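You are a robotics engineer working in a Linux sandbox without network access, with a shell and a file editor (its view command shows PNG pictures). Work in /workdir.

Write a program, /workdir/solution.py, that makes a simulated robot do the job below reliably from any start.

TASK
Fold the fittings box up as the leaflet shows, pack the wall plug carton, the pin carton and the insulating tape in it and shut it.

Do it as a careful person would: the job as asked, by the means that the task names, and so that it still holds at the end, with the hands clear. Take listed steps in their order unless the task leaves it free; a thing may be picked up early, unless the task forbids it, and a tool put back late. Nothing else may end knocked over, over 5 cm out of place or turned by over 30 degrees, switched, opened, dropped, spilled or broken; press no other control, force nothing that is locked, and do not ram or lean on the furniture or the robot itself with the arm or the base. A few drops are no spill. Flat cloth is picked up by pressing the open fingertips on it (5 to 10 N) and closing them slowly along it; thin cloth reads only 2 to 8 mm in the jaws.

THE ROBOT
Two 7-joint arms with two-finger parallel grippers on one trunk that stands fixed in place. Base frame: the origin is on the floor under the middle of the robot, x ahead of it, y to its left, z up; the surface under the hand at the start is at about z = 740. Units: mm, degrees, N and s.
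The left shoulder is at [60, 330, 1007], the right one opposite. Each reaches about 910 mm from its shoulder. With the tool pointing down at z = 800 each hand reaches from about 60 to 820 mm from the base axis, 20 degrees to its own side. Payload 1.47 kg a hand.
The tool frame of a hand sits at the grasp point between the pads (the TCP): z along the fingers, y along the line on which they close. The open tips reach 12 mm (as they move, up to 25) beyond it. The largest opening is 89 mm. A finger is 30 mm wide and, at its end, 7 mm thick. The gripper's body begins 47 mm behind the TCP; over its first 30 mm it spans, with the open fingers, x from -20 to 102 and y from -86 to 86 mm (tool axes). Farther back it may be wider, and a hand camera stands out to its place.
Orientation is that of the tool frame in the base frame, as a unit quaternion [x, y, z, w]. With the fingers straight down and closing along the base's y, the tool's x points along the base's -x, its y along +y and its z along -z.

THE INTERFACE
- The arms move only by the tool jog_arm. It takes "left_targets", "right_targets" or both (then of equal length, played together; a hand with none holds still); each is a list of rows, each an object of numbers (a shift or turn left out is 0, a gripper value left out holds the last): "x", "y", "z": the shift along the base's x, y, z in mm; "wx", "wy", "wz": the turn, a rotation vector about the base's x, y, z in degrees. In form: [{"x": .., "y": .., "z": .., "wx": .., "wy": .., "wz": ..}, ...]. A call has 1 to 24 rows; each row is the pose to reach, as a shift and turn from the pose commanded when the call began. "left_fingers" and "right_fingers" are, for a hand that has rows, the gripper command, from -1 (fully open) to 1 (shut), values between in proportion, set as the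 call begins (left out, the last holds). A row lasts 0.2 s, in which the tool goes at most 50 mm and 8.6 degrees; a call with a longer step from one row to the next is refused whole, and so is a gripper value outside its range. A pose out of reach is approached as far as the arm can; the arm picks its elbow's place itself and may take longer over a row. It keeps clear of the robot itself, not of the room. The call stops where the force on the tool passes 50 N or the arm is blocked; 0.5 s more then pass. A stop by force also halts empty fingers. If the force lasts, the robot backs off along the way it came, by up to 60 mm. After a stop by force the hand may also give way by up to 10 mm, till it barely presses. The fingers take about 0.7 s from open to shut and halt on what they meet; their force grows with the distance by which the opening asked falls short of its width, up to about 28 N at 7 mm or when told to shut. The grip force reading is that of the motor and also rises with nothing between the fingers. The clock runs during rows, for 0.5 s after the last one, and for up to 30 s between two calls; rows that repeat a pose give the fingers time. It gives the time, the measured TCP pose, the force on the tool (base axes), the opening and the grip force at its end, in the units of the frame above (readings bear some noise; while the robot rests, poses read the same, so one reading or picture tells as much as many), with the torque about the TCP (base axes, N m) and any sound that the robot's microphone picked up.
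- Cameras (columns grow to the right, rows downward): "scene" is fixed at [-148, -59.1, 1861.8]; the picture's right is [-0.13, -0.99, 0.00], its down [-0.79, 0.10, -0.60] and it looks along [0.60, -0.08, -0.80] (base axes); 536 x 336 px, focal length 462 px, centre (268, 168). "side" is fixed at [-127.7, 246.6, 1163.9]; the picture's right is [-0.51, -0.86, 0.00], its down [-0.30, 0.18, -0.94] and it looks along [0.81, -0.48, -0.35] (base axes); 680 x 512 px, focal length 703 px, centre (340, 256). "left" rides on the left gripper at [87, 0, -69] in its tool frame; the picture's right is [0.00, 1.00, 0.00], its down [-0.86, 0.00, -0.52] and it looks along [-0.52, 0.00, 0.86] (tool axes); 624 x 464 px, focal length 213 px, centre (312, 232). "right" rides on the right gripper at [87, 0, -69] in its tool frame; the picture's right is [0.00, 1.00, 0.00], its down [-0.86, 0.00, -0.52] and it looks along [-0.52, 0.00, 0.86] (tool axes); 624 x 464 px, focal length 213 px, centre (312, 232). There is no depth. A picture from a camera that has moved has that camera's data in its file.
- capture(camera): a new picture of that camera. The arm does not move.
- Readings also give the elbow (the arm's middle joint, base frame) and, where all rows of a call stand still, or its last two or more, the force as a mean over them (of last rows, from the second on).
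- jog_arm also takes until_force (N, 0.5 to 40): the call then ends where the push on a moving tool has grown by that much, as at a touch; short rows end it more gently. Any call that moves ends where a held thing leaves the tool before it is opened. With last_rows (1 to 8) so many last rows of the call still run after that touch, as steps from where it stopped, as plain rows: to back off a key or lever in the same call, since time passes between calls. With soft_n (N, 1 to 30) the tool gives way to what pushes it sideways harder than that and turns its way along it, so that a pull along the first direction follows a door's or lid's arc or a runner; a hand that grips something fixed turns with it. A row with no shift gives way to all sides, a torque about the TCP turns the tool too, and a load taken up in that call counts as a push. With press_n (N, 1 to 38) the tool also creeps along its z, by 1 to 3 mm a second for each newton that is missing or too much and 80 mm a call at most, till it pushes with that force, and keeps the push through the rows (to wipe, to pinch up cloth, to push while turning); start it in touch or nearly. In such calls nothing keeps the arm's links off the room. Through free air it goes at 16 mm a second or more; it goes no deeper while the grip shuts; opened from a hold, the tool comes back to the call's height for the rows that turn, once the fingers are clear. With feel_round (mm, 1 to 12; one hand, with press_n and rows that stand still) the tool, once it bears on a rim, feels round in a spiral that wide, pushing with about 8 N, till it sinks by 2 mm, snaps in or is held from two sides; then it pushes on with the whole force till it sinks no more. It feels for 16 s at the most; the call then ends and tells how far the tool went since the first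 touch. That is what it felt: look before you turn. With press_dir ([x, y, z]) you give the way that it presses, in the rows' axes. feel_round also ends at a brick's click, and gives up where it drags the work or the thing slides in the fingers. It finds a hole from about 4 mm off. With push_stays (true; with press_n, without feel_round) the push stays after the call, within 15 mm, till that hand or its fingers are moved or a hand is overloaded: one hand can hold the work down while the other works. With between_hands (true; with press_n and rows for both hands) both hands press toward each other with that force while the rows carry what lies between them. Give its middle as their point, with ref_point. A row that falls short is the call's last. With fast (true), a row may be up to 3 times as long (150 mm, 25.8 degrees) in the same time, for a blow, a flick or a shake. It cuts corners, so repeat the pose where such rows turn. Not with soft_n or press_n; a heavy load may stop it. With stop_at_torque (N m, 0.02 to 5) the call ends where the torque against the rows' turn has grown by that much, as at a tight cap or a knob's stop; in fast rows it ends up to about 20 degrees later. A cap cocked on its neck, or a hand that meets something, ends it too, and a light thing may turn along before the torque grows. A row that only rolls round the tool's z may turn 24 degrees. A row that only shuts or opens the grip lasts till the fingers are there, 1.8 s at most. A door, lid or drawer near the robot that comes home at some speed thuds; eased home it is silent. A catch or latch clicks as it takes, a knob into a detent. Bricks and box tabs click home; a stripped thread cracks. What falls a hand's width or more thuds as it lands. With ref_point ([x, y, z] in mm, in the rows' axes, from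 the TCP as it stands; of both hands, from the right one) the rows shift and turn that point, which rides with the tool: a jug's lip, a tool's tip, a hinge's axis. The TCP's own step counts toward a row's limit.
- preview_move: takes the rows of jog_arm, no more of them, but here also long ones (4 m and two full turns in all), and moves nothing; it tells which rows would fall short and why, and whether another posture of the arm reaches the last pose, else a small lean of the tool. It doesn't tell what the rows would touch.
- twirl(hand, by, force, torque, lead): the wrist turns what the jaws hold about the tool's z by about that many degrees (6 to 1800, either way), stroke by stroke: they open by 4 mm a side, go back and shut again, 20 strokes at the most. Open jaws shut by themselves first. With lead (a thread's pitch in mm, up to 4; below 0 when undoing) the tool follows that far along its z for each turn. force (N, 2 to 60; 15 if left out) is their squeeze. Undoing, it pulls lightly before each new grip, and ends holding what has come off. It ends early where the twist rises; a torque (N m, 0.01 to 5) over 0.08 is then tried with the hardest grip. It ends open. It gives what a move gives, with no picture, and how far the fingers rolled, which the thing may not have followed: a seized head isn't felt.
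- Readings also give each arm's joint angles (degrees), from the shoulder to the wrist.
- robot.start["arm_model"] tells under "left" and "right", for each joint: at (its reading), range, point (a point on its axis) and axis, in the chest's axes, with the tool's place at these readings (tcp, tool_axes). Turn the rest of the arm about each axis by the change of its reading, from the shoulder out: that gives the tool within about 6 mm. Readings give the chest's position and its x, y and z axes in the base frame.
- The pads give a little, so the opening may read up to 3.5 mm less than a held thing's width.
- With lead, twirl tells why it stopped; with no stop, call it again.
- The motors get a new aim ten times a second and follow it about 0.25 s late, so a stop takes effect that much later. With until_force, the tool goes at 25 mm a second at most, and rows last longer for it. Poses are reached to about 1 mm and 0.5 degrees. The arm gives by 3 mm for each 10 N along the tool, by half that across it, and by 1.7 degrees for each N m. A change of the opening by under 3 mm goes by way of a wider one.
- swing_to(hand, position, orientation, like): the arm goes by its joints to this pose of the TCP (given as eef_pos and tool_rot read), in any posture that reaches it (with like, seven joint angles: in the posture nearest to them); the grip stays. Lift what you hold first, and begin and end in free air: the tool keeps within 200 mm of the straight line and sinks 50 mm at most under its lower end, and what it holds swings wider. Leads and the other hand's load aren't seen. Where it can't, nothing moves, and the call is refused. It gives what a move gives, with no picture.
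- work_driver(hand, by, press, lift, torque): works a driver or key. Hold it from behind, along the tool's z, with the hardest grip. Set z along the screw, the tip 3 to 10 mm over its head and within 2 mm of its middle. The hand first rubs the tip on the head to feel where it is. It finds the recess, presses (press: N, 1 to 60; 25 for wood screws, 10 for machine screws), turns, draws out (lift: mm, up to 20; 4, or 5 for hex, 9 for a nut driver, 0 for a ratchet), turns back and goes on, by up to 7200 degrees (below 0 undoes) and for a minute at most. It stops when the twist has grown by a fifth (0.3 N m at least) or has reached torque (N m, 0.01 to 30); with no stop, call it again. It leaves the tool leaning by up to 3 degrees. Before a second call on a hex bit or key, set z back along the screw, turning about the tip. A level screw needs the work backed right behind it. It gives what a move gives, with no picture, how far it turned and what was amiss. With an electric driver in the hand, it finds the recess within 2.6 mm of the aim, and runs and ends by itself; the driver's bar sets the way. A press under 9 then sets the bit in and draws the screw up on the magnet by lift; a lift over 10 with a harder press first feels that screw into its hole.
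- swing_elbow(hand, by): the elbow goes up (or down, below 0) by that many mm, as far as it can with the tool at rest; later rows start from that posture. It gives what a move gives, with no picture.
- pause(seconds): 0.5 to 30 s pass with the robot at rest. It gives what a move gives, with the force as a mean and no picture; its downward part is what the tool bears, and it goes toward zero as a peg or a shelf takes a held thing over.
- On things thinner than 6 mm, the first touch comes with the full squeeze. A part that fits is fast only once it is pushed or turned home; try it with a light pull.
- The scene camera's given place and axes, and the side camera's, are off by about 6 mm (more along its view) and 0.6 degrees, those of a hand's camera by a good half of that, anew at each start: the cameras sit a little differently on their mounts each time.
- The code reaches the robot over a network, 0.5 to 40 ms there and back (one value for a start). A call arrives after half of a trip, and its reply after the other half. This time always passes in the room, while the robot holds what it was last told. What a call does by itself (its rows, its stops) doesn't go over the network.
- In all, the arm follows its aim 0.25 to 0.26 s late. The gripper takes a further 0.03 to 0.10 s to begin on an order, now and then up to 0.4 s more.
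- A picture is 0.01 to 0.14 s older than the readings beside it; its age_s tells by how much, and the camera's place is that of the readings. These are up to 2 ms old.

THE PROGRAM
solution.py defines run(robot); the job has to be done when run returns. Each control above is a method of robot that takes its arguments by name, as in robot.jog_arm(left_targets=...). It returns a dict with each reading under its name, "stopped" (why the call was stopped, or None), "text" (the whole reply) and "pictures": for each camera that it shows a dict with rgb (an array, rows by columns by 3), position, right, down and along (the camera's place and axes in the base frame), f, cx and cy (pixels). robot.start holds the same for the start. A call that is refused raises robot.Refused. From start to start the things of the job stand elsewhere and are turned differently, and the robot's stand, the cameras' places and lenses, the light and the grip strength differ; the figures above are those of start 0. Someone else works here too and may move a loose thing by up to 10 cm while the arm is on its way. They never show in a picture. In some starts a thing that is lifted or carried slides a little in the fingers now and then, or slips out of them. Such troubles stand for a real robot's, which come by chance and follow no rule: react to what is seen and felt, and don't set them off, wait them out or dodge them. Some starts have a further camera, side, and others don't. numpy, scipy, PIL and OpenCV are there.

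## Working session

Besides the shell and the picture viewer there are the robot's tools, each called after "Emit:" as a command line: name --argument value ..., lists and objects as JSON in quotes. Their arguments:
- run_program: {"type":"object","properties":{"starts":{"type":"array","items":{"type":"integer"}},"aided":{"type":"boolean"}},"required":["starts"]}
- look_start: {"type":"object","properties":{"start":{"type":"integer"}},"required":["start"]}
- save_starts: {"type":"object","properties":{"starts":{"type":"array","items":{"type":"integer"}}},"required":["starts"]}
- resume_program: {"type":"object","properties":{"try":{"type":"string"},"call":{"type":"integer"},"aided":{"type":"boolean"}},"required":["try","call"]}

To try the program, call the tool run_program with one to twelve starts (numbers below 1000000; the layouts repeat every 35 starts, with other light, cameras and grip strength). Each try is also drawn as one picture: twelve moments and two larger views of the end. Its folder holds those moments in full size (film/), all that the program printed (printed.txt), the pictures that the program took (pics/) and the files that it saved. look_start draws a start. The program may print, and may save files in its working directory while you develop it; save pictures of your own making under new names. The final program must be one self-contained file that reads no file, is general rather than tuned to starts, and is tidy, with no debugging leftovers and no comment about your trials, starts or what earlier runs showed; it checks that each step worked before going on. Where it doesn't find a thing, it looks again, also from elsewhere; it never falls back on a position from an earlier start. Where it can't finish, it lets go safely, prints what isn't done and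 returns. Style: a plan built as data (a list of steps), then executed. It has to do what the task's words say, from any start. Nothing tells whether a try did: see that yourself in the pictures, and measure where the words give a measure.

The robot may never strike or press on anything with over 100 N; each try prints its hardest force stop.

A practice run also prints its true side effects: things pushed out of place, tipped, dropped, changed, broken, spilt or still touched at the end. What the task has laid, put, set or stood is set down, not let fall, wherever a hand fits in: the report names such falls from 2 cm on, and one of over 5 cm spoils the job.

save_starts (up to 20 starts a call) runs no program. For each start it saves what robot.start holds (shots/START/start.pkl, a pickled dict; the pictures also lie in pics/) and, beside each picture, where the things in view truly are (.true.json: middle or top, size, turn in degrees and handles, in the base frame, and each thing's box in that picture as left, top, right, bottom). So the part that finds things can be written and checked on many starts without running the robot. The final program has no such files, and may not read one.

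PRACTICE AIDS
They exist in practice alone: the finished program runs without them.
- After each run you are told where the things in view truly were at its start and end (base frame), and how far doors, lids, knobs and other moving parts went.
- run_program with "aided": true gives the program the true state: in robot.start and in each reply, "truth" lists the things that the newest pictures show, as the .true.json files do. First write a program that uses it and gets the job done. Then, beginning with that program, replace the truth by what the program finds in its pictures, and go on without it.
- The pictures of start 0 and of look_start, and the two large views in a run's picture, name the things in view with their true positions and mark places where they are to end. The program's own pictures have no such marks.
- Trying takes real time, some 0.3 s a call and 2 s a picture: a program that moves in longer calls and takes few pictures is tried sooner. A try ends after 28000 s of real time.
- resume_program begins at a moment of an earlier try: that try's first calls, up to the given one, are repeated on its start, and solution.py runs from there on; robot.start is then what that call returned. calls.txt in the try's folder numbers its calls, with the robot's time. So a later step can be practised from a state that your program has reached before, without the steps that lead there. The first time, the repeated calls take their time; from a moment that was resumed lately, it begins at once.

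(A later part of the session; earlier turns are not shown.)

```bash
cd /workdir; ls w runs | head -150; wc -l w/p?.py
```

```text
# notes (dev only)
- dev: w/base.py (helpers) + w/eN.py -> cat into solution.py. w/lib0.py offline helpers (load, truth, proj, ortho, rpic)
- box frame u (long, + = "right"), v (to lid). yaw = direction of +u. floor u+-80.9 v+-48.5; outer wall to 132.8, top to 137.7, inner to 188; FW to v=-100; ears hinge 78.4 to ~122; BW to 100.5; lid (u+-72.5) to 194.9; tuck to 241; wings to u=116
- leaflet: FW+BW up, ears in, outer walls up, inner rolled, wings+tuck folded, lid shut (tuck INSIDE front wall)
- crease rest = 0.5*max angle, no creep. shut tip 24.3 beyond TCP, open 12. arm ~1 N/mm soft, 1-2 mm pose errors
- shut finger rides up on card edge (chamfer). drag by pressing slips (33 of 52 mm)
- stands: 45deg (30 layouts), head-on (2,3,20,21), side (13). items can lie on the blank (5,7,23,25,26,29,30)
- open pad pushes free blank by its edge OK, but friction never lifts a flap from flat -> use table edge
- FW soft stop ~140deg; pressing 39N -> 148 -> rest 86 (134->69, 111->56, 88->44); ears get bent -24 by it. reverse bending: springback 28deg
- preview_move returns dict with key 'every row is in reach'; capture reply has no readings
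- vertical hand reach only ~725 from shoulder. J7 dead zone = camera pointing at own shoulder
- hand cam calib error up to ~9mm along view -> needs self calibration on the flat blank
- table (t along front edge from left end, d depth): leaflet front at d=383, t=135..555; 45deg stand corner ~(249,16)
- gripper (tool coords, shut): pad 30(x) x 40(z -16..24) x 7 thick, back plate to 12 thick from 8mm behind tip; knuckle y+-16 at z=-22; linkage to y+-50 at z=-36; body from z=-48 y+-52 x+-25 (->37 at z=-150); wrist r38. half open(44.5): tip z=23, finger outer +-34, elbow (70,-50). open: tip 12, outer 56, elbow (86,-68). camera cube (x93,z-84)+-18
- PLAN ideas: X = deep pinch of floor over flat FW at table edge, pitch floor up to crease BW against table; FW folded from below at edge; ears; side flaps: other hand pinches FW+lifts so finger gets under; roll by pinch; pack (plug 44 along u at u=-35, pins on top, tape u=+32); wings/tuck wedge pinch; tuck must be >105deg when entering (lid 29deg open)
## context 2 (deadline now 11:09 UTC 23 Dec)
PLAN v2: drag; R deep pinch; BW overfold over the TABLE EDGE (floor vertical, hinge 33 below top); R re-pinch FW only, pitch 90 = holder;
 L: left ears, left flap roll + squeeze (keeps pinch = holder); R: right ears, right roll; pack; wings/tuck/lid
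runs:
003_start21
004_start21
005_start21
006_start21
007_start21
008_start21
009_start21
010_start21
011_start21
012_start0
013_start27
014_start27
015_start27
016_start27
017_start27
018_start27
019_start27
020_start27
021_start21
022_start21
023_start27
024_start27
025_start27
026_start27
027_start27
028_start27
029_start27
030_start27
031_start27
032_start27
033_start27
034_start27
035_start27
036_start27
037_start27
038_start27
039_start27
040_start27
041_start27
042_start27
043_start27
044_start0
044_start11
044_start5
044_start8
045_start0
045_start11
045_start5
046_start0
046_start3
046_start5
047_start5
048_start5

w:
a.png
b.png
base.py
cache
core.py
dev.py
dev2.py
devrun.py
e1.py
e2.py
e3.py
e4.py
e5.py
e6.py
e7.py
e8.py
e9.py
ed.py
frames.pkl
g1.py
kin.py
lay.py
lib0.py
m1.py
m2.py
m3.py
m4.py
m5.py
m6.py
m7.py
mall.sh
mk.sh
mock.py
model.py
mont.py
o1.py
o1.txt
o2.py
o2.txt
o3.py
o4.py
o5.py
off.py
p1.py
p2.py
p3.py
p4.py
p4_043.py
steps.py
steps_034.py
steps_041.py
t1.py
t2.py
t3.py
t4.py
t5.py
v0.py
v1.py
v2.py
v3.py
v4.py
v5.py
v6.py
v7.py
vw.py
  141 w/p1.py
  235 w/p2.py
  363 w/p3.py
  850 w/p4.py
 1589 total
```

```bash
cd /workdir; cat w/p1.py w/p2.py
```

```text
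import itertools
import math

import cv2
import numpy as np
from scipy.optimize import least_squares
from scipy.spatial import cKDTree
from scipy.spatial.transform import Rotation

X, Y, Z = np.eye(3)
HANDS = ('left', 'right')
OTHER = {'left': 'right', 'right': 'left'}
SIDE = {'left': -1, 'right': 1}
TIP = 24.3          # the shut fingertips' reach beyond the TCP
WIDE = 88.8         # the largest opening
TOP = 740.0         # the table top's height


class Failed(Exception):
    """A step did not work."""


# ---------------------------------------------------------------- poses

def vec(*values):
    return np.array(values, float)


def unit(v):
    return np.asarray(v, float) / np.linalg.norm(v)


def cos_sin(degrees):
    return math.cos(math.radians(degrees)), math.sin(math.radians(degrees))


def rot(axis, degrees):
    return cv2.Rodrigues(unit(axis) * math.radians(degrees))[0]


def aim(fingers, camera):
    """The tool's axes from the way the fingers point and the side its camera is on."""
    z = unit(fingers)
    x = unit(camera - z * (camera @ z))
    return np.column_stack([x, np.cross(z, x), z])


def lean(toward, tilt, camera):
    """Fingers down, the camera at one bearing, the wrist then tilted toward another."""
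    c, s = cos_sin(toward)
    return rot((-s, c, 0), tilt) @ aim(-Z, vec(*cos_sin(camera), 0))


class Pose:
    """A place and a turn. `a * b` chains poses, `a(points)` maps points, `a + d` shifts."""

    def __init__(self, p=(0, 0, 0), R=None):
        self.p = np.array(p, float)
        self.R = np.eye(3) if R is None else R

    def __mul__(self, other):
        return Pose(self.p + self.R @ other.p, self.R @ other.R)

    def __call__(self, *point):
        return self.p + np.asarray(point[0] if len(point) == 1 else point, float) @ self.R.T

    def __add__(self, shift):
        return Pose(self.p + shift, self.R)

    def inv(self):
        return Pose(-self.R.T @ self.p, self.R.T)

    @property
    def yaw(self):
        return math.degrees(math.atan2(self.R[1, 0], self.R[0, 0]))


def flat(x, y, yaw, z=0.0):
    return Pose((x, y, z), rot(Z, yaw))


def about(point, axis, degrees):
    R = rot(axis, degrees)
    return Pose(point - R @ np.asarray(point, float), R)


def reach_of(width):
    return np.interp(width, (0, WIDE / 2, WIDE), (TIP, TIP - 1.3, 12))


def tip(point, R, width=0.0, finger=0):
    """The TCP pose that puts the fingertips' middle (or that of the +y or -y finger) at a point."""
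    return Pose(point - reach_of(width) * R[:, 2] - finger * width / 2 * R[:, 1], R)


def sided(pose, side):
    """A pose meant for the box's left side, mirrored if it is wanted on the right."""
    if side == 'left':
        return pose
    M = np.diag([-1.0, 1, 1])
    return Pose(M @ pose.p, M @ pose.R @ np.diag([1.0, -1, 1]))


def turn_between(a, b):
    return Rotation.from_matrix(b.R @ a.R.T).as_rotvec()


def gap(a, b):
    return np.linalg.norm(a.p - b.p), math.degrees(np.linalg.norm(turn_between(a, b)))


def mix(a, b, t):
    return Pose(a.p + (b.p - a.p) * t, Rotation.from_rotvec(turn_between(a, b) * t).as_matrix() @ a.R)


def steps_between(a, b, step, turn):
    far, angle = gap(a, b)
    return max(1, math.ceil(max(far / step, angle / turn) - 1e-6))


def along(way, step=25, turn=8):
    """A way's poses with enough others between them."""
    return [mix(a, b, k / n) for a, b in zip(way, way[1:]) for n in [steps_between(a, b, step, turn)] for k in range(n)] + way[-1:]


def wrapped(degrees):
    return (degrees + 180) % 360 - 180


def grid(*axes):
    return np.stack(np.meshgrid(*axes, indexing='ij'), -1)


def box_distance(points, low, high):
    return np.linalg.norm(np.maximum(np.maximum(low - points, points - high), 0), axis=-1)


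def room_between(balls, solid):
    """The least gap between some balls (middle and radius) and a block (pose, low corner, high corner)."""
    pose, low, high = solid
    return (box_distance(pose.inv()(balls[:, :3]), low, high) - balls[:, 3]).min()

# ---------------------------------------------------------------- arms

class Arm:
    """One arm's kinematics, for many postures (rows of joint angles) at a time."""

    HAND = np.array([(0, 0, -247, 55), (0, 0, -190, 45), (0, 0, -140, 48), (0, -24, -105, 32), (0, 24, -105, 32),
                     (0, -24, -75, 30), (0, 24, -75, 30), (93, 0, -84, 28), (0, 0, 0, 20)], float)
    RADII = np.r_[[55] * 4, [48] * 4, 70, HAND[:, 3]]
    LINKS = 11          # so many of the balls belong to the arm and wrist, the rest to the hand

    def __init__(self, model, chest):
        self.zero, self.limits = np.radians(model['at']), np.radians(model['range'])
        self.points, self.axes = chest(model['point']), np.array([chest.R @ unit(a) for a in model['axis']])
        self.tool = chest * Pose(model['tcp'], np.array(model['tool_axes']).T)
        self.shoulder = self.points[1]
        self.cross = [np.cross(np.eye(3), a) for a in self.axes]

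    def chain(self, q):
        R, t = np.tile(np.eye(3), (len(q), 1, 1)), np.zeros((len(q), 3))
        points, axes = [], []
        for i, K in enumerate(self.cross):
            points.append(R @ self.points[i] + t)
            axes.append(R @ self.axes[i])
            d = (q[:, i] - self.zero[i])[:, None, None]
            R = R @ (np.eye(3) + np.sin(d) * K + (1 - np.cos(d)) * (K @ K))
            t = points[-1] - R @ self.points[i]
        return R @ self.tool.p + t, R @ self.tool.R, np.stack(points, 1), np.stack(axes, 1)

    def follow(self, q, goal, rounds=4, stride=0.25):
        """The least joint motion toward a pose, as the robot makes it, and the miss in mm."""
        for k in range(rounds + 1):
            p, R, points, axes = self.chain(q)
            miss = np.c_[(goal.p - p) / 200, Rotation.from_matrix(goal.R @ R.transpose(0, 2, 1)).as_rotvec()]
            if k == rounds:
                return q, 200 * np.linalg.norm(miss, axis=1)
            Jt = np.concatenate([np.cross(axes, p[:, None] - points) / 200, axes], 2)
            dq = (Jt @ np.linalg.solve(Jt.transpose(0, 2, 1) @ Jt + 0.001 * np.eye(6), miss[..., None]))[..., 0]
            q = q + dq * np.minimum(1, stride / (np.abs(dq).max(1, keepdims=True) + 1e-9))

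    def postures(self, pose):
        """A spread of postures that reach a pose."""
        d = pose(0, 0, -247) - self.shoulder
        bearing = math.degrees(math.atan2(d[1], d[0])) * self.axes[0, 2]
        seeds = [(bearing - 0.8 * swing, lift, swing, 115, fore, bend, roll) for swing in range(-100, 101, 25)
                 for lift in (-25, 35) for fore, bend in ((0, 70), (90, 50), (-90, 50), (0, -50)) for roll in (-90, 90)]
        q, miss = self.follow(np.radians(seeds), pose, 30, 0.4)
        q = (q + math.pi) % math.tau - math.pi
        q = q[(miss < 1) & (self.leeway(q) > 4)]
        return q[np.unique(np.round(q / 0.25), axis=0, return_index=True)[1]]

    @staticmethod
    def fingers(width):
        """Balls (middle and radius, in the tool's axes) round the fingers and their links."""
        y, z = width / 2, reach_of(width)
        knuckle, bend = vec(y + 9, z - 46), vec(*(np.interp(width, (0, WIDE), r) for r in ((48, 82), (-36, -68))))
        balls = [(x, y + 5, z - back, 11) for x in (-8, 8) for back in (7, 20, 33)]
        balls += [(x, *(knuckle + (bend - knuckle) * t), 13) for x in (-7, 7) for t in (0, 0.25, 0.5, 0.75, 1)]
        return np.vstack([balls, balls * vec(1, -1, 1, 1)])

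    def leeway(self, q):
        return np.degrees(np.minimum(q - self.limits[:, 0], self.limits[:, 1] - q)).min(1)

    def balls(self, q):
        """The middles of the balls that stand for the arm and the hand."""
        p, R, points, axes = self.chain(q)
        shoulder, elbow, wrist = points[:, 1], points[:, 3], points[:, 5]
        forearm = axes[:, 4] * np.sign(np.sum(axes[:, 4] * (wrist - elbow), 1, keepdims=True))
        links = [shoulder + (elbow - shoulder) * t for t in (0, 0.33, 0.66, 1)] + [wrist - forearm * d for d in (270, 200, 135, 70, 0)]
        return np.concatenate([np.stack(links, 1), p[:, None] + self.HAND[:, :3] @ R.transpose(0, 2, 1)], 1)


class Rig:
    """The robot's two arms: moves by absolute poses, and postures chosen for the work ahead."""

    def __init__(self, robot):
        self.robot, self.last = robot, robot.start
        chest = Pose(robot.start['chest position'], np.array(robot.start['chest axes']).T)
        self.arm = {h: Arm(robot.start['arm_model'][h], chest) for h in HANDS}
        self.aimed = {h: self.at(h) for h in HANDS}
        self.solids = {}        # name: (pose, low corner, high corner) of what the arms must clear
        self.card = {}          # the same for the box, which they may pass more closely
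        self.clicks = 0

    def call(self, control, **arguments):
        reply = getattr(self.robot, control)(**arguments)
        if 'time' in reply:
            self.last = reply
            self.clicks += 'click' in reply['text']
        return reply

    def at(self, hand):
        return Pose(self.last[hand + '_eef_pos'], Rotation.from_quat(self.last[hand + '_tool_rot']).as_matrix())

    def joints(self, hand):
        return np.radians([self.last[hand + '_joint angles']])

    def force(self, hand):
        return np.array(self.last.get(hand + '_mean force', self.last[hand + '_ft_force']))

    def width(self, hand):
        return self.last[hand + '_gripper_width']

    def picture(self, camera):
        return self.call('capture', camera=camera)['pictures'][camera]

    def bulk(self):
        """Balls (middle and radius) round all of both arms, fingers included."""
        balls = []
        for hand, arm in self.arm.items():
            fingers = arm.fingers(self.width(hand))
            balls += [np.c_[arm.balls(self.joints(hand))[0], arm.RADII + 6][:-1], np.c_[self.at(hand)(fingers[:, :3]), fingers[:, 3]]]
        return np.vstack(balls)

    def wait(self, seconds):
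        self.call('pause', seconds=seconds)

    def move(self, ways, widths=None, step=40.0, turn=8.0, **options):
        """Takes the hands through their poses together. Returns why it was stopped, if it was."""
        ways = {h: [way] if isinstance(way, Pose) else list(way) for h, way in ways.items()}
        goals = [{h: way[min(i, len(way) - 1)] for h, way in ways.items()} for i in range(max(map(len, ways.values())))]
        options.update({h + '_fingers': float(np.clip(1 - 2 * w / WIDE, -1, 1)) for h, w in (widths or {}).items()})
        for _ in range(40):
            rows, before = [], self.aimed
            for goal in goals:
                n = max(steps_between(before[h], goal[h], step, turn) for h in ways)
                rows += [{h: mix(before[h], goal[h], k / n) for h in ways} for k in range(1, n + 1)]
                before = goal
            rows, goals = rows[:24], rows[24:]
            for h in ways:
                shifts = (np.r_[row[h].p - self.aimed[h].p, np.degrees(turn_between(self.aimed[h], row[h]))] for row in rows)
                options[h + '_targets'] = [dict(zip(('x', 'y', 'z', 'wx', 'wy', 'wz'), map(float, s))) for s in shifts]
            stopped = self.call('jog_arm', **options)['stopped']
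            if stopped:
                self.wait(0.5)
                self.aimed.update({h: self.at(h) for h in ways})
                if 'left the tool' not in stopped:
                    return stopped
                off = [sum(far + 3 * angle for far, angle in (gap(self.aimed[h], row[h]) for h in ways)) for row in rows]
                goals = rows[min(int(np.argmin(off)) + 1, len(rows) - 1):] + goals
                continue
            self.aimed.update(rows[-1])
            for h in ways:
                far, angle = gap(self.at(h), self.aimed[h])
                if max(far, angle) > 5 + np.linalg.norm(self.force(h)):
                    self.aimed[h] = self.at(h)
                    return f'the {h} arm fell short by {far:.0f} mm and {angle:.0f} degrees'
            if not goals:
                return None
        return 'stopped again and again'

    def both(self, ways, widths=None, **options):
        stopped = self.move(ways, widths, **options)
        if stopped:
            raise Failed(stopped)

    def go(self, hand, way, width=None, **options):
        self.both({hand: way}, None if width is None else {hand: width}, **options)

    def grip(self, hand, width):
        self.go(hand, self.aimed[hand], width)

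    def let_go(self, hand, width):
        self.move({hand: self.aimed[hand]}, {hand: width})
        self.aimed[hand] = self.at(hand)

    def crowding(self, hand, q, beside=None, whole=False):
        """A penalty for each posture whose links (or hand too) come near the room or the other arm."""
        arm, other = self.arm[hand], self.arm[OTHER[hand]]
        n = None if whole else arm.LINKS
        balls, radii = arm.balls(q)[:, :n], arm.RADII[:n]
        theirs = other.balls(self.joints(OTHER[hand]) if beside is None else beside[None])[0]
        room = (np.linalg.norm(balls[:, :, None] - theirs, axis=3) - other.RADII).min(2)
        for solids, allowance in ((self.solids, 0), (self.card, 15)):
            for pose, low, high in solids.values():
                room = np.minimum(room, box_distance(pose.inv()(balls), low, high) + allowance)
        room[:, 7:] = np.minimum(room[:, 7:], box_distance(balls[:, 7:] - arm.shoulder, vec(-50, -50, -300), vec(50, 50, 50)))
        return np.maximum(0, 50 - (room - radii).min(1)) ** 2 / 25

    def rate(self, hand, q, way, beside=None):
        """How badly each posture would fare along a way, and the posture in which it would end."""
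        arm = self.arm[hand]
        worst = np.zeros((4, len(q)))
        askew = 12 * np.abs(q[:, 1] * np.sin(q[:, 2])) + 8 * (np.abs(q[:, 2]) > 2) + 20 * np.maximum(0, -0.6 - q[:, 1] * np.cos(q[:, 2]))
        askew += 70 * (q[:, 5] < -0.4)
        for a, b in zip(way, way[1:] + way[-1:]):
            n = steps_between(a, b, 48, 8)
            far, angle = gap(a, b)
            for k in range(1, n + 1):
                before, (q, miss) = q, arm.follow(q, mix(a, b, k / n), 3)
                speed = np.degrees(np.abs(q - before)).max(1) * 8 / max(angle / n, far / n / 6, 2)
                worst = np.maximum(worst, [30 * np.maximum(0, miss - 1.5), np.maximum(0, 22 - arm.leeway(q)) ** 2 / 8,
                                           np.maximum(0, speed - 14) ** 2 / 15, self.crowding(hand, q, beside)])
        return worst.sum(0) + askew, q

    def ease(self, hand, way, beside=None):
        """How badly the best posture would fare along a way; `beside` is a posture of the other arm."""
        q = self.arm[hand].postures(way[0])
        return min(self.rate(hand, q, way, beside)[0].min(), 500) if len(q) else 500

    def ranked_postures(self, hand, way, partner):
        """The best postures in which to begin a way, and their penalties, the swing into them included."""
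        arm, now = self.arm[hand], self.joints(hand)
        q = np.vstack([arm.postures(way[0]), arm.follow(now, way[0], 20)[0]])
        floor = min(self.at(hand).p[2], way[0].p[2]) - 25
        swing = np.zeros(len(q))
        for t in np.linspace(0.1, 0.9, 9):
            between = now + (q - now) * t
            p = arm.chain(between)[0]
            astray = np.linalg.norm(p - mix(self.at(hand), way[0], t).p, axis=1)
            swing = np.maximum(swing, self.crowding(hand, between, whole=True) + np.maximum(0, floor - p[:, 2]) + np.maximum(0, astray - 130))
        cost, ends = self.rate(hand, q, way)
        cost += swing + 2 * np.abs(q - now).max(1)
        best = np.argsort(cost)[:8]
        cost = cost[best] + [sum(self.ease(OTHER[hand], theirs, ends[i]) for theirs in partner) / max(len(partner), 1) for i in best]
        return q[best[np.argsort(cost)]], np.sort(cost)

    def enter(self, hand, way, partner=()):
        """Swings the arm through free air to the first pose of a way, in a posture that suits all of it
        and leaves room for the ways that the other arm is to go next."""
        postures, costs = self.ranked_postures(hand, way, partner)
        for q, cost in zip(postures, costs):
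            if cost > min(costs[0] + 60, 400):
                break
            try:
                stopped = self.call('swing_to', hand=hand, position=way[0].p.tolist(), like=np.degrees(q).tolist(),
                                    orientation=Rotation.from_matrix(way[0].R).as_quat().tolist())['stopped']
            except self.robot.Refused:
                continue
            self.aimed[hand] = self.at(hand) if stopped else way[0]
            if stopped:
                raise Failed(stopped)
            return
        raise Failed(f'the {hand} arm finds no way to its work')
```

```bash
cd /workdir; cat w/p3.py
```

```text
# ---------------------------------------------------------------- the box and the things

def mirrored(half):
    return half + [(-u, v) for u, v in half[::-1]]


def blank_panels():
    """Each panel's parent, a point of its crease, the crease's direction and the outline.

    The box's axes are u along its length (to its right), v toward the lid and z up.
    """
    panels = {
        'floor': (None, None, None, mirrored([(80.9, -48.6), (80.9, 48.3)])),
        'front': ('floor', (0, -48.6), -X, mirrored([(78.4, -48.6), (78.4, -100), (10, -100), (7, -93), (1, -90)])),
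        'back': ('floor', (0, 48.3), X, mirrored([(78.4, 48.3), (78.4, 100.5)])),
        'lid': ('back', (0, 100.5), X, mirrored([(72.5, 100.5), (72.5, 194.9)])),
        'tuck': ('lid', (0, 194.9), X, mirrored([(68, 194.9), (67.5, 222), (65, 231.5), (58.5, 238.5), (49, 241)])),
    }
    for side, sign in SIDE.items():
        for name, parent, outline in (
                ('front ear', 'front', [(78.4, -51), (118, -51), (122, -56), (122, -83), (101, -98), (78.4, -98.5)]),
                ('back ear', 'back', [(78.4, 51), (118, 51), (122, 56), (122, 83), (101, 98), (78.4, 98.5)]),
                ('outer', 'floor', [(80.9, -49), (132.8, -49), (132.8, 49), (80.9, 49)]),
                ('ridge', side + ' outer', [(132.8, -46.5), (137.7, -46.5), (137.7, 46.5), (132.8, 46.5)]),
                ('inner', side + ' ridge', [(137.7, -46.5), (187, -43.5), (187, 43.5), (137.7, 46.5)]),
                ('wing', 'lid', [(72.5, 103), (85, 107), (97, 116), (108, 129), (116, 145), (116, 177), (72.5, 193)])):
            panels[f'{side} {name}'] = (parent, (sign * outline[0][0], 0), -sign * Y, [(sign * u, v) for u, v in outline])
    return panels


def rim_of(outline):
    """Points all round an outline, and the outward direction at each."""
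    corners = np.c_[outline, np.ones(len(outline))]
    rim = []
    for a, b in zip(corners, np.roll(corners, -1, 0)):
        out, count = unit(np.cross(b - a, Z)), math.ceil(np.linalg.norm(b - a) / 6)
        rim += [(a + (b - a) * (k + 0.5) / count, out * np.sign(out @ (a - corners.mean(0)))) for k in range(count)]
    return np.array(rim).transpose(1, 0, 2)


PANELS = blank_panels()
RIMS = {name: rim_of(panel[3]) for name, panel in PANELS.items()}
CREASES = list(PANELS)[1:]


class Box:
    """Where the box stands, and the angle of each crease."""

    def __init__(self, pose, folds=None):
        self.pose, self.folds = pose, dict.fromkeys(CREASES, 0.0) | (folds or {})

    def rims(self):
        """Each panel's rim points and outward directions, in the box's axes."""
        poses = {}
        for name, (parent, point, axis, _) in PANELS.items():
            poses[name] = poses[parent] * about(vec(*point, 1), axis, self.folds[name]) if parent else Pose()
        return [(poses[name](points), out @ poses[name].R.T) for name, (points, out) in RIMS.items()]


def shifted(pose, x, y, yaw):
    return flat(pose.p[0] + x, pose.p[1] + y, pose.yaw + yaw, pose.p[2])


class Thing:
    """Something to pack: a carton, or a roll if it is as long as it is wide."""

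    def __init__(self, size, colour, slot):
        self.size, self.colour, self.slot = size, colour, vec(*slot)
        self.round = size[0] == size[1]
        outline = [cos_sin(a) for a in range(0, 360, 15)] if self.round else itertools.product((-1, 1), repeat=2)
        self.corners = np.array([(x / 2, y / 2, z) for x, y in outline for z in (0, 1)]) * size
        self.radius = np.linalg.norm(self.corners[0, :2])

    def solid(self, place):
        return place, self.corners.min(0), self.corners.max(0)


THINGS = {
    'wall plug carton': Thing((70, 44, 18), lambda red, blue: np.minimum((blue - red) / 0.28, blue / 0.15), (-29, 3, 2)),
    'pin carton': Thing((60, 36, 17), lambda red, blue: (blue + 1.6 * red) / -0.32, (31, 3, 2)),
    'insulating tape': Thing((52, 52, 17), lambda red, blue: np.minimum(red / 0.3, (red + 1.6 * blue) / 0.2), (-22, 10, 20)),
}


# ---------------------------------------------------------------- seeing

def sample(image, pixels):
    """An image's values at some pixels; nan outside it."""
    flat_pixels = pixels.reshape(-1, pixels.shape[-2], 2).astype(np.float32)
    values = cv2.remap(image.astype(np.float32), flat_pixels, None, cv2.INTER_LINEAR, borderValue=math.nan)
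    return values.reshape(pixels.shape[:-1])


def steepest(profiles, spacing):
    """Where each profile falls most, from its middle, and by how much; near falls count for more."""
    fall = profiles[:, :-4] - profiles[:, 4:]
    at = (np.arange(fall.shape[1]) - (fall.shape[1] - 1) / 2) * spacing
    best = np.nan_to_num(fall * (1 - 0.4 * np.abs(at) / at[-1])).argmax(1)
    near = np.abs(at - at[best, None]) <= 3 * spacing
    height = np.nan_to_num(fall[np.arange(len(fall)), best])
    weight = np.clip(np.nan_to_num(fall) - 0.5 * height[:, None], 0, None) * near + 1e-9
    return weight @ at / weight.sum(1), np.where(np.isnan(np.where(near, fall, 0)).any(1), 0, height)


class View:
    """A hand camera's picture as colours relative to the table's; nan where an arm is in the way."""

    def __init__(self, hand, picture, bulk, offsets, tints):
        self.hand, self.offsets, self.f = hand, offsets, picture['f']
        self.mount = Pose(picture['position'], np.column_stack([picture[k] for k in ('right', 'down', 'along')]))
        self.centre = vec(picture['cx'], picture['cy']) - 0.5
        light = np.log(cv2.GaussianBlur(np.ascontiguousarray(picture['rgb']), (0, 0), 0.8).astype(np.float32) + 4)
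        colours = np.dstack([light[..., 0] - light[..., 1], light[..., 2] - light[..., 1], light[..., 1]])
        hidden = self.covered(bulk, *colours.shape[:2])
        if hand not in tints:
            tints[hand] = self.table_tint(colours[~hidden][::7])
        colours[hidden] = np.nan
        self.red, self.blue, self.light = (colours - tints[hand]).transpose(2, 0, 1)
        self.warmth = self.red - self.blue + 0.15 * np.clip(self.light, -0.8, 0.3)
        self.bare = np.where(hidden, np.nan, (np.abs(self.warmth) < 0.085) & (self.light > -0.8))
        plain = np.clip((0.3 - np.abs(self.red + self.blue)) / 0.1, 0, 1) * np.clip((self.light + 1.6) / 0.4, 0, 1)
        self.card = np.clip(self.warmth / 0.45, 0, 1) * plain
        self.evidence = np.nan_to_num(np.where(self.warmth > 0.33, plain, -1.0 * (self.warmth > -0.2)))[::2, ::2]

    def covered(self, bulk, height, width):
        pixels = grid(np.arange(1.5, height, 4), np.arange(1.5, width, 4))[..., ::-1]
        rays = np.dstack([(pixels - self.centre) / self.f, np.ones(pixels.shape[:2])])
        middles = self.mount.inv()(bulk[:, :3])
        clear = np.sum(middles ** 2, 1) - bulk[:, 3] ** 2
        hit = (rays / np.linalg.norm(rays, axis=2, keepdims=True) @ middles[clear > 0].T > np.sqrt(clear[clear > 0])).any(2)
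        hit |= rays[..., 1] > 0.68
        return cv2.resize(hit.astype(np.uint8), (width, height), interpolation=cv2.INTER_NEAREST) > 0

    @staticmethod
    def table_tint(colours):
        """The table is the least red of the large, lit surfaces."""
        lit = colours[(colours[:, 2] > np.median(colours[:, 2]) - 0.5) & (colours[:, 1] - colours[:, 0] < 0.6)]
        tint = np.median(lit[lit[:, 0] < np.percentile(lit[:, 0], 10)], 0)
        for _ in range(4):
            tint = np.median(lit[np.linalg.norm(lit[:, :2] - tint[:2], axis=1) < 0.07], 0)
        return tint

    def camera(self):
        offset = self.offsets[self.hand]
        return self.mount * Pose(offset[:3], cv2.Rodrigues(np.radians(offset[3:]))[0])

    def project(self, points):
        """Pixels and depths; what lies behind the camera lands outside the picture."""
        local = self.camera().inv()(points)
        depth = local[..., 2:]
        return np.where(depth > 12, self.centre + self.f * local[..., :2] / np.maximum(depth, 12), -9999), depth[..., 0]

    def at_height(self, pixel, z):
        camera = self.camera()
        ray = camera.R @ np.r_[(pixel - self.centre) / self.f, 1]
        return camera.p + ray * (z - camera.p[2]) / min(ray[2], -1e-3)

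    def silhouette(self, pose, rims, scale=1.0):
        mask = np.zeros([math.ceil(n * scale) for n in self.card.shape], np.uint8)
        pixels, depth = self.project(pose(np.vstack([points for points, _ in rims])))
        cuts = np.cumsum([len(points) for points, _ in rims])[:-1]
        for outline, ahead in zip(np.split(np.int32(pixels * scale * 8), cuts), np.split(depth > 12, cuts)):
            if ahead.sum() > 2:
                cv2.fillPoly(mask, [outline[ahead]], 1, shift=3)
        return mask

    def support(self, pose, rims):
        """How much card, less how much else, shows where the box would be."""
        return float(self.evidence[self.silhouette(pose, rims, 0.5) > 0].sum())

    def edges(self, box, reach):
        """For the rim points on the box's outline: their numbers, normals, the edges seen and how surely."""
        rims = box.rims()
        points, out = (np.vstack(part) for part in zip(*rims))
        pixels, depth = self.project(box.pose(points))
        onward = self.project(box.pose(points + np.vstack([np.roll(p, -1, 0) - np.roll(p, 1, 0) for p, _ in rims]) / 50))[0] - pixels
        normals = onward[:, ::-1] * (1, -1) / (np.linalg.norm(onward, axis=1, keepdims=True) + 1e-9)
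        outward = np.sum(normals * (self.project(box.pose(points + out))[0] - pixels), 1, keepdims=True)
        normals *= np.sign(outward)
        across = sample(self.silhouette(box.pose, rims), pixels[:, None] + normals[:, None] * vec(-2.5, 2.5, 5)[:, None])
        index = np.flatnonzero((across[:, 0] > 0.5) & (across[:, 1:].sum(1) < 0.5) & (np.abs(outward[:, 0]) * depth > 0.15 * self.f))
        index = index[~np.isnan(sample(self.card, pixels[None])[0, index])]
        if len(index) == 0:
            return index, normals[index], pixels[index], depth[index]
        profiles = sample(self.card, pixels[index, None] + normals[index, None] * np.arange(-reach - 2, reach + 2.1, 0.75)[:, None])
        shift, fall = steepest(profiles, 0.75)
        sureness = np.clip((fall - 0.2) / 0.3, 0, 1) / np.hypot(0.6, 0.8 * self.f / depth[index])
        return index, normals[index], pixels[index] + normals[index] * shift[:, None], sureness

    def rim_seen(self, box, name):
        """How much more edge than plain surface shows along a panel's rim, where no other rim runs."""
        rims = {key: self.project(box.pose(points)) for key, (points, _) in zip(PANELS, box.rims())}
        pixels = rims.pop(name)[0]
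        taken = np.zeros(self.light.shape, np.uint8)
        for key, (outline, depth) in rims.items():
            if np.sum(depth > 12) > 2 and PANELS[key][0] != name:
                cv2.polylines(taken, [np.int32(outline[depth > 12])], True, 1, 7)
        onward = np.roll(pixels, -1, 0) - np.roll(pixels, 1, 0)
        normals = onward[:, ::-1] * (1, -1) / (np.linalg.norm(onward, axis=1, keepdims=True) + 1e-9)
        across = pixels[:, None] + normals[:, None] * np.arange(-3, 3.1)[:, None]
        contrast = sum(np.abs(profile[:, 3:] - profile[:, :-3]) for profile in (sample(self.light, across), sample(self.warmth, across))).max(1)
        return np.nansum((np.clip(contrast / 0.25, 0, 1) - 0.55)[sample(taken, pixels[None])[0] == 0])

    def patches(self, thing):
        """The convex outlines of the patches of a thing's colour, drawn tightly and, against glare, loosely."""
        likeness = np.nan_to_num(thing.colour(self.red, self.blue)) * (self.light > -2)
        for level in (1, 0.4):
            mask = cv2.morphologyEx(np.uint8(likeness > level), cv2.MORPH_CLOSE, np.ones((5, 5)))
            for contour in cv2.findContours(mask, cv2.RETR_EXTERNAL, cv2.CHAIN_APPROX_NONE)[0]:
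                x, y, width, height = cv2.boundingRect(contour)
                if np.mean(likeness[y:y + height, x:x + width] > 1) > 0.08:
                    yield cv2.convexHull(contour)[:, 0]

    def thing(self, thing, z, where):
        """How badly a thing whose foot is at height z is seen, and its pose; `where` vets places."""
        blind = cv2.dilate(np.uint8(np.isnan(self.light)), np.ones((5, 5)), borderValue=1)
        ways = np.array([cos_sin(a) for a in range(0, 360, 10)]).T
        found = []
        for hull in self.patches(thing):
            middle = self.at_height(hull.mean(0), z + thing.size[2] / 2)
            scale = self.project(middle)[1] / self.f
            extremes = hull[(hull @ ways).argmax(0)]
            free = blind[extremes[:, 1], extremes[:, 0]] == 0
            if not 0.2 < cv2.contourArea(hull) * scale ** 2 / thing.size[0] / thing.size[1] < 3 or free.mean() < 0.6 or not where(middle):
                continue

            def misfit(x):
                corners = self.project(flat(*x, z)(thing.corners))[0]
                return ((corners @ ways).max(0) - (hull @ ways).max(0) - 1)[free] * scale

            fit = min((least_squares(misfit, [*middle[:2], yaw], loss='soft_l1', max_nfev=15) for yaw in (10, 55, 100, 145)),
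                      key=lambda fit: fit.cost)
            error = np.abs(fit.fun).mean()
            if error < 2.5 + scale:
                found.append((error + 2 * scale + 8 * (1 - free.mean()), flat(*fit.x, z)))
        return min(found, key=lambda pair: pair[0], default=(math.inf, None))


class Eyes:
    """Finds the box, the things and the table in the hand cameras' pictures."""

    def __init__(self, rig):
        self.rig, self.tints = rig, {}
        self.offsets = {hand: np.zeros(6) for hand in HANDS}    # each camera's true place on its mount

    def view(self, hand, picture=None):
        return View(hand, picture or self.rig.picture(hand), self.rig.bulk(), self.offsets, self.tints)

    def fit(self, views, box, spread, calibrate=False, fixed=False):
        """Fits the box's outline to the edges seen. Returns the box and the share of its outline found."""
        hands = sorted({view.hand for view in views}) if calibrate else []
        prior = np.r_[0, 0, 0, list(box.folds.values()), np.zeros(6 * len(hands))]
        slack = np.r_[[0.1] * 3 if fixed else (20, 20, 8), [spread.get(name, spread['others']) for name in CREASES], [3, 3, 5, 0.4, 0.4, 0.4] * len(hands)]

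        def model(x):
            self.offsets.update(zip(hands, x[3 + len(CREASES):].reshape(-1, 6)))
            return Box(shifted(box.pose, *x[:3]), dict(zip(CREASES, x[3:])))

        def misses(x):
            guess = model(x)
            points = guess.pose(np.vstack([points for points, _ in guess.rims()]))
            return np.concatenate([np.sum((view.project(points[index])[0] - seen) * normals, 1) * sureness
                                   for view, (index, normals, seen, sureness) in zip(views, edges)])

        x = prior.astype(float)
        for reach in (12, 12, 9, 6, 4.5, 3, 3):
            edges = [view.edges(model(x), reach) for view in views]
            miss = misses(x)
            J = np.column_stack([(misses(x + step) - miss) / 0.01 for step in 0.01 * np.eye(len(x))])
            change = np.zeros(len(x))
            for _ in range(6):
                weight = 0.25 / (1 + ((miss + J @ change) * 3 / reach) ** 2)
                change = -np.linalg.solve(J.T * weight @ J + np.diag(slack ** -2), J.T * weight @ miss + (x - prior) / slack ** 2)
            x = x + change
        good = (np.abs(misses(x)) < 1.5) & (np.concatenate([e[3] for e in edges]) > 0)
        return model(x), good.sum() / max(len(good), 40)

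    @staticmethod
    def search(views, box, span, turns):
        """The pose near the box's own in which it would cover most of the card that is seen."""
        rims = box.rims()

        def support(pose):
            return sum(view.support(pose, rims) for view in views)

        shifts = np.arange(-span, span + 1, 30)
        starts = sorted((shifted(box.pose, *move) for move in itertools.product(shifts, shifts, turns)), key=support)[-4:]
        for step in (20, 20, 12, 12, 7, 4):
            moves = list(itertools.product((0, -step, step), (0, -step, step), (0, -step / 2, step / 2)))
            starts = [max((shifted(pose, *move) for move in moves), key=support) for pose in starts]
        return Box(max(starts, key=support), box.folds)

    @staticmethod
    def likeliest(views, box, name, angles):
        """How well a panel's rim shows at the best of some angles of its crease, and that angle."""
        return max((sum(view.rim_seen(Box(box.pose, box.folds | {name: angle}), name) for view in views), angle) for angle in angles)

    def folded(self, views, box, name):
        """Whether a panel looks folded square, rather than standing farther open."""
        return self.likeliest(views, box, name, range(85, 111, 5))[0] + 2 > self.likeliest(views, box, name, range(0, 71, 5))[0]

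    @staticmethod
    def from_above(views, points, layer):
        """The mean over the views of one of their layers, at points of the table's plane."""
        values = []
        for view in views:
            pixels, depth = view.project(points)
            values.append(np.where(depth < 900, sample(layer(view), pixels), np.nan))
        return np.nansum(values, 0) / np.maximum(np.isfinite(values).sum(0), 1)

    def blank(self, views):
        """The flat blank, wherever it lies in the pictures, or None."""
        points = grid(np.arange(200, 1000, 8.0), np.arange(-700, 700, 8.0), [TOP])[:, :, 0]
        card = self.from_above(views, points, lambda view: 0 * view.card + (view.card > 0.8) * (view.light > -0.7))
        bare = self.from_above(views, points, lambda view: view.bare)
        middle = points[np.unravel_index((cv2.blur(card, (25, 25)) * (cv2.blur(bare, (61, 61)) > 0.1)).argmax(), card.shape)]
        guess = self.search(views, Box(flat(*middle[:2], 0, TOP)), 60, range(0, 360, 20))
        box, found = self.fit(views, guess, {'others': 0.5})
        return box if found > 0.35 else None

    def table(self, views, blank):
        """A frame on the table's edge that the blank faces, at its left end: t along it, d away from it."""
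        points = blank(grid(np.arange(-800, 800, 5.0), np.arange(-500, 700, 5.0), [0])[:, :, 0])
        bare = cv2.morphologyEx(np.uint8(self.from_above(views, points, lambda view: view.bare) > 0.45), cv2.MORPH_OPEN, np.ones((5, 5)))
        points = points[bare > 0]

        def sharpest_rise(frame, axis):
            counts, at = np.histogram(frame.inv()(points)[:, axis], np.arange(-800, 30, 5.0))
            rise = np.convolve(counts, [1] * 4 + [-1] * 4, 'valid')
            return rise.max(), at[rise.argmax() + 4]

        frame = max((shifted(blank, 0, 0, turn) for turn in range(-50, 51)), key=lambda frame: sharpest_rise(frame, 1)[0] + sharpest_rise(frame, 0)[0])
        frame = frame * flat(sharpest_rise(frame, 0)[1], sharpest_rise(frame, 1)[1], 0)
        over = [view for view in views if frame.inv()(view.mount.p)[1] > 0] or views
        t = np.arange(30, 800, 8.0)
        for reach in (20, 10):
            points = frame(grid(t, np.arange(-reach, reach + 0.1, 1.5), [0])[:, :, 0])
            marks = []
            for view in over:
                pixels, depth = view.project(points)
                d, fall = steepest(sample(np.clip(view.warmth, 0, 0.2), pixels), 1.5)
                marks.append(np.c_[t, d, fall * 3000 / np.maximum(depth[:, 0], 250) * (fall > 0.04) * (depth[:, 0] < 600)])
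            place, d, weight = np.vstack(marks).T
            offset, slope = least_squares(lambda x: (x[0] + x[1] * place / 1000 - d) * weight, [0, 0], loss='cauchy').x
            frame = frame * flat(0, offset, math.degrees(slope / 1000))
        return frame

    def stand(self, views, table):
        """Where the leaflet's foot begins: t of its left end and d of its front."""
        points = grid(np.arange(0, 700, 5.0), np.arange(150, 600, 5.0), [0])[:, :, 0]
        white = self.from_above(views, table(points), lambda view: np.where(
            np.isnan(view.light), np.nan, (np.abs(view.warmth - 0.2) < 0.11) & (view.light > -0.25)))
        white = cv2.morphologyEx(np.uint8(white > 0.55), cv2.MORPH_OPEN, np.ones((5, 2)))
        rows = np.flatnonzero(white.sum(0) > 20)
        if len(rows) == 0:
            return None
        return points[np.flatnonzero(white[:, rows[0]:rows[0] + 5].sum(1) > 1)[0], rows[0], :2]

    @staticmethod
    def thing(views, thing, z, where):
        return min((view.thing(thing, z, where) for view in views), key=lambda pair: pair[0])[1]
```

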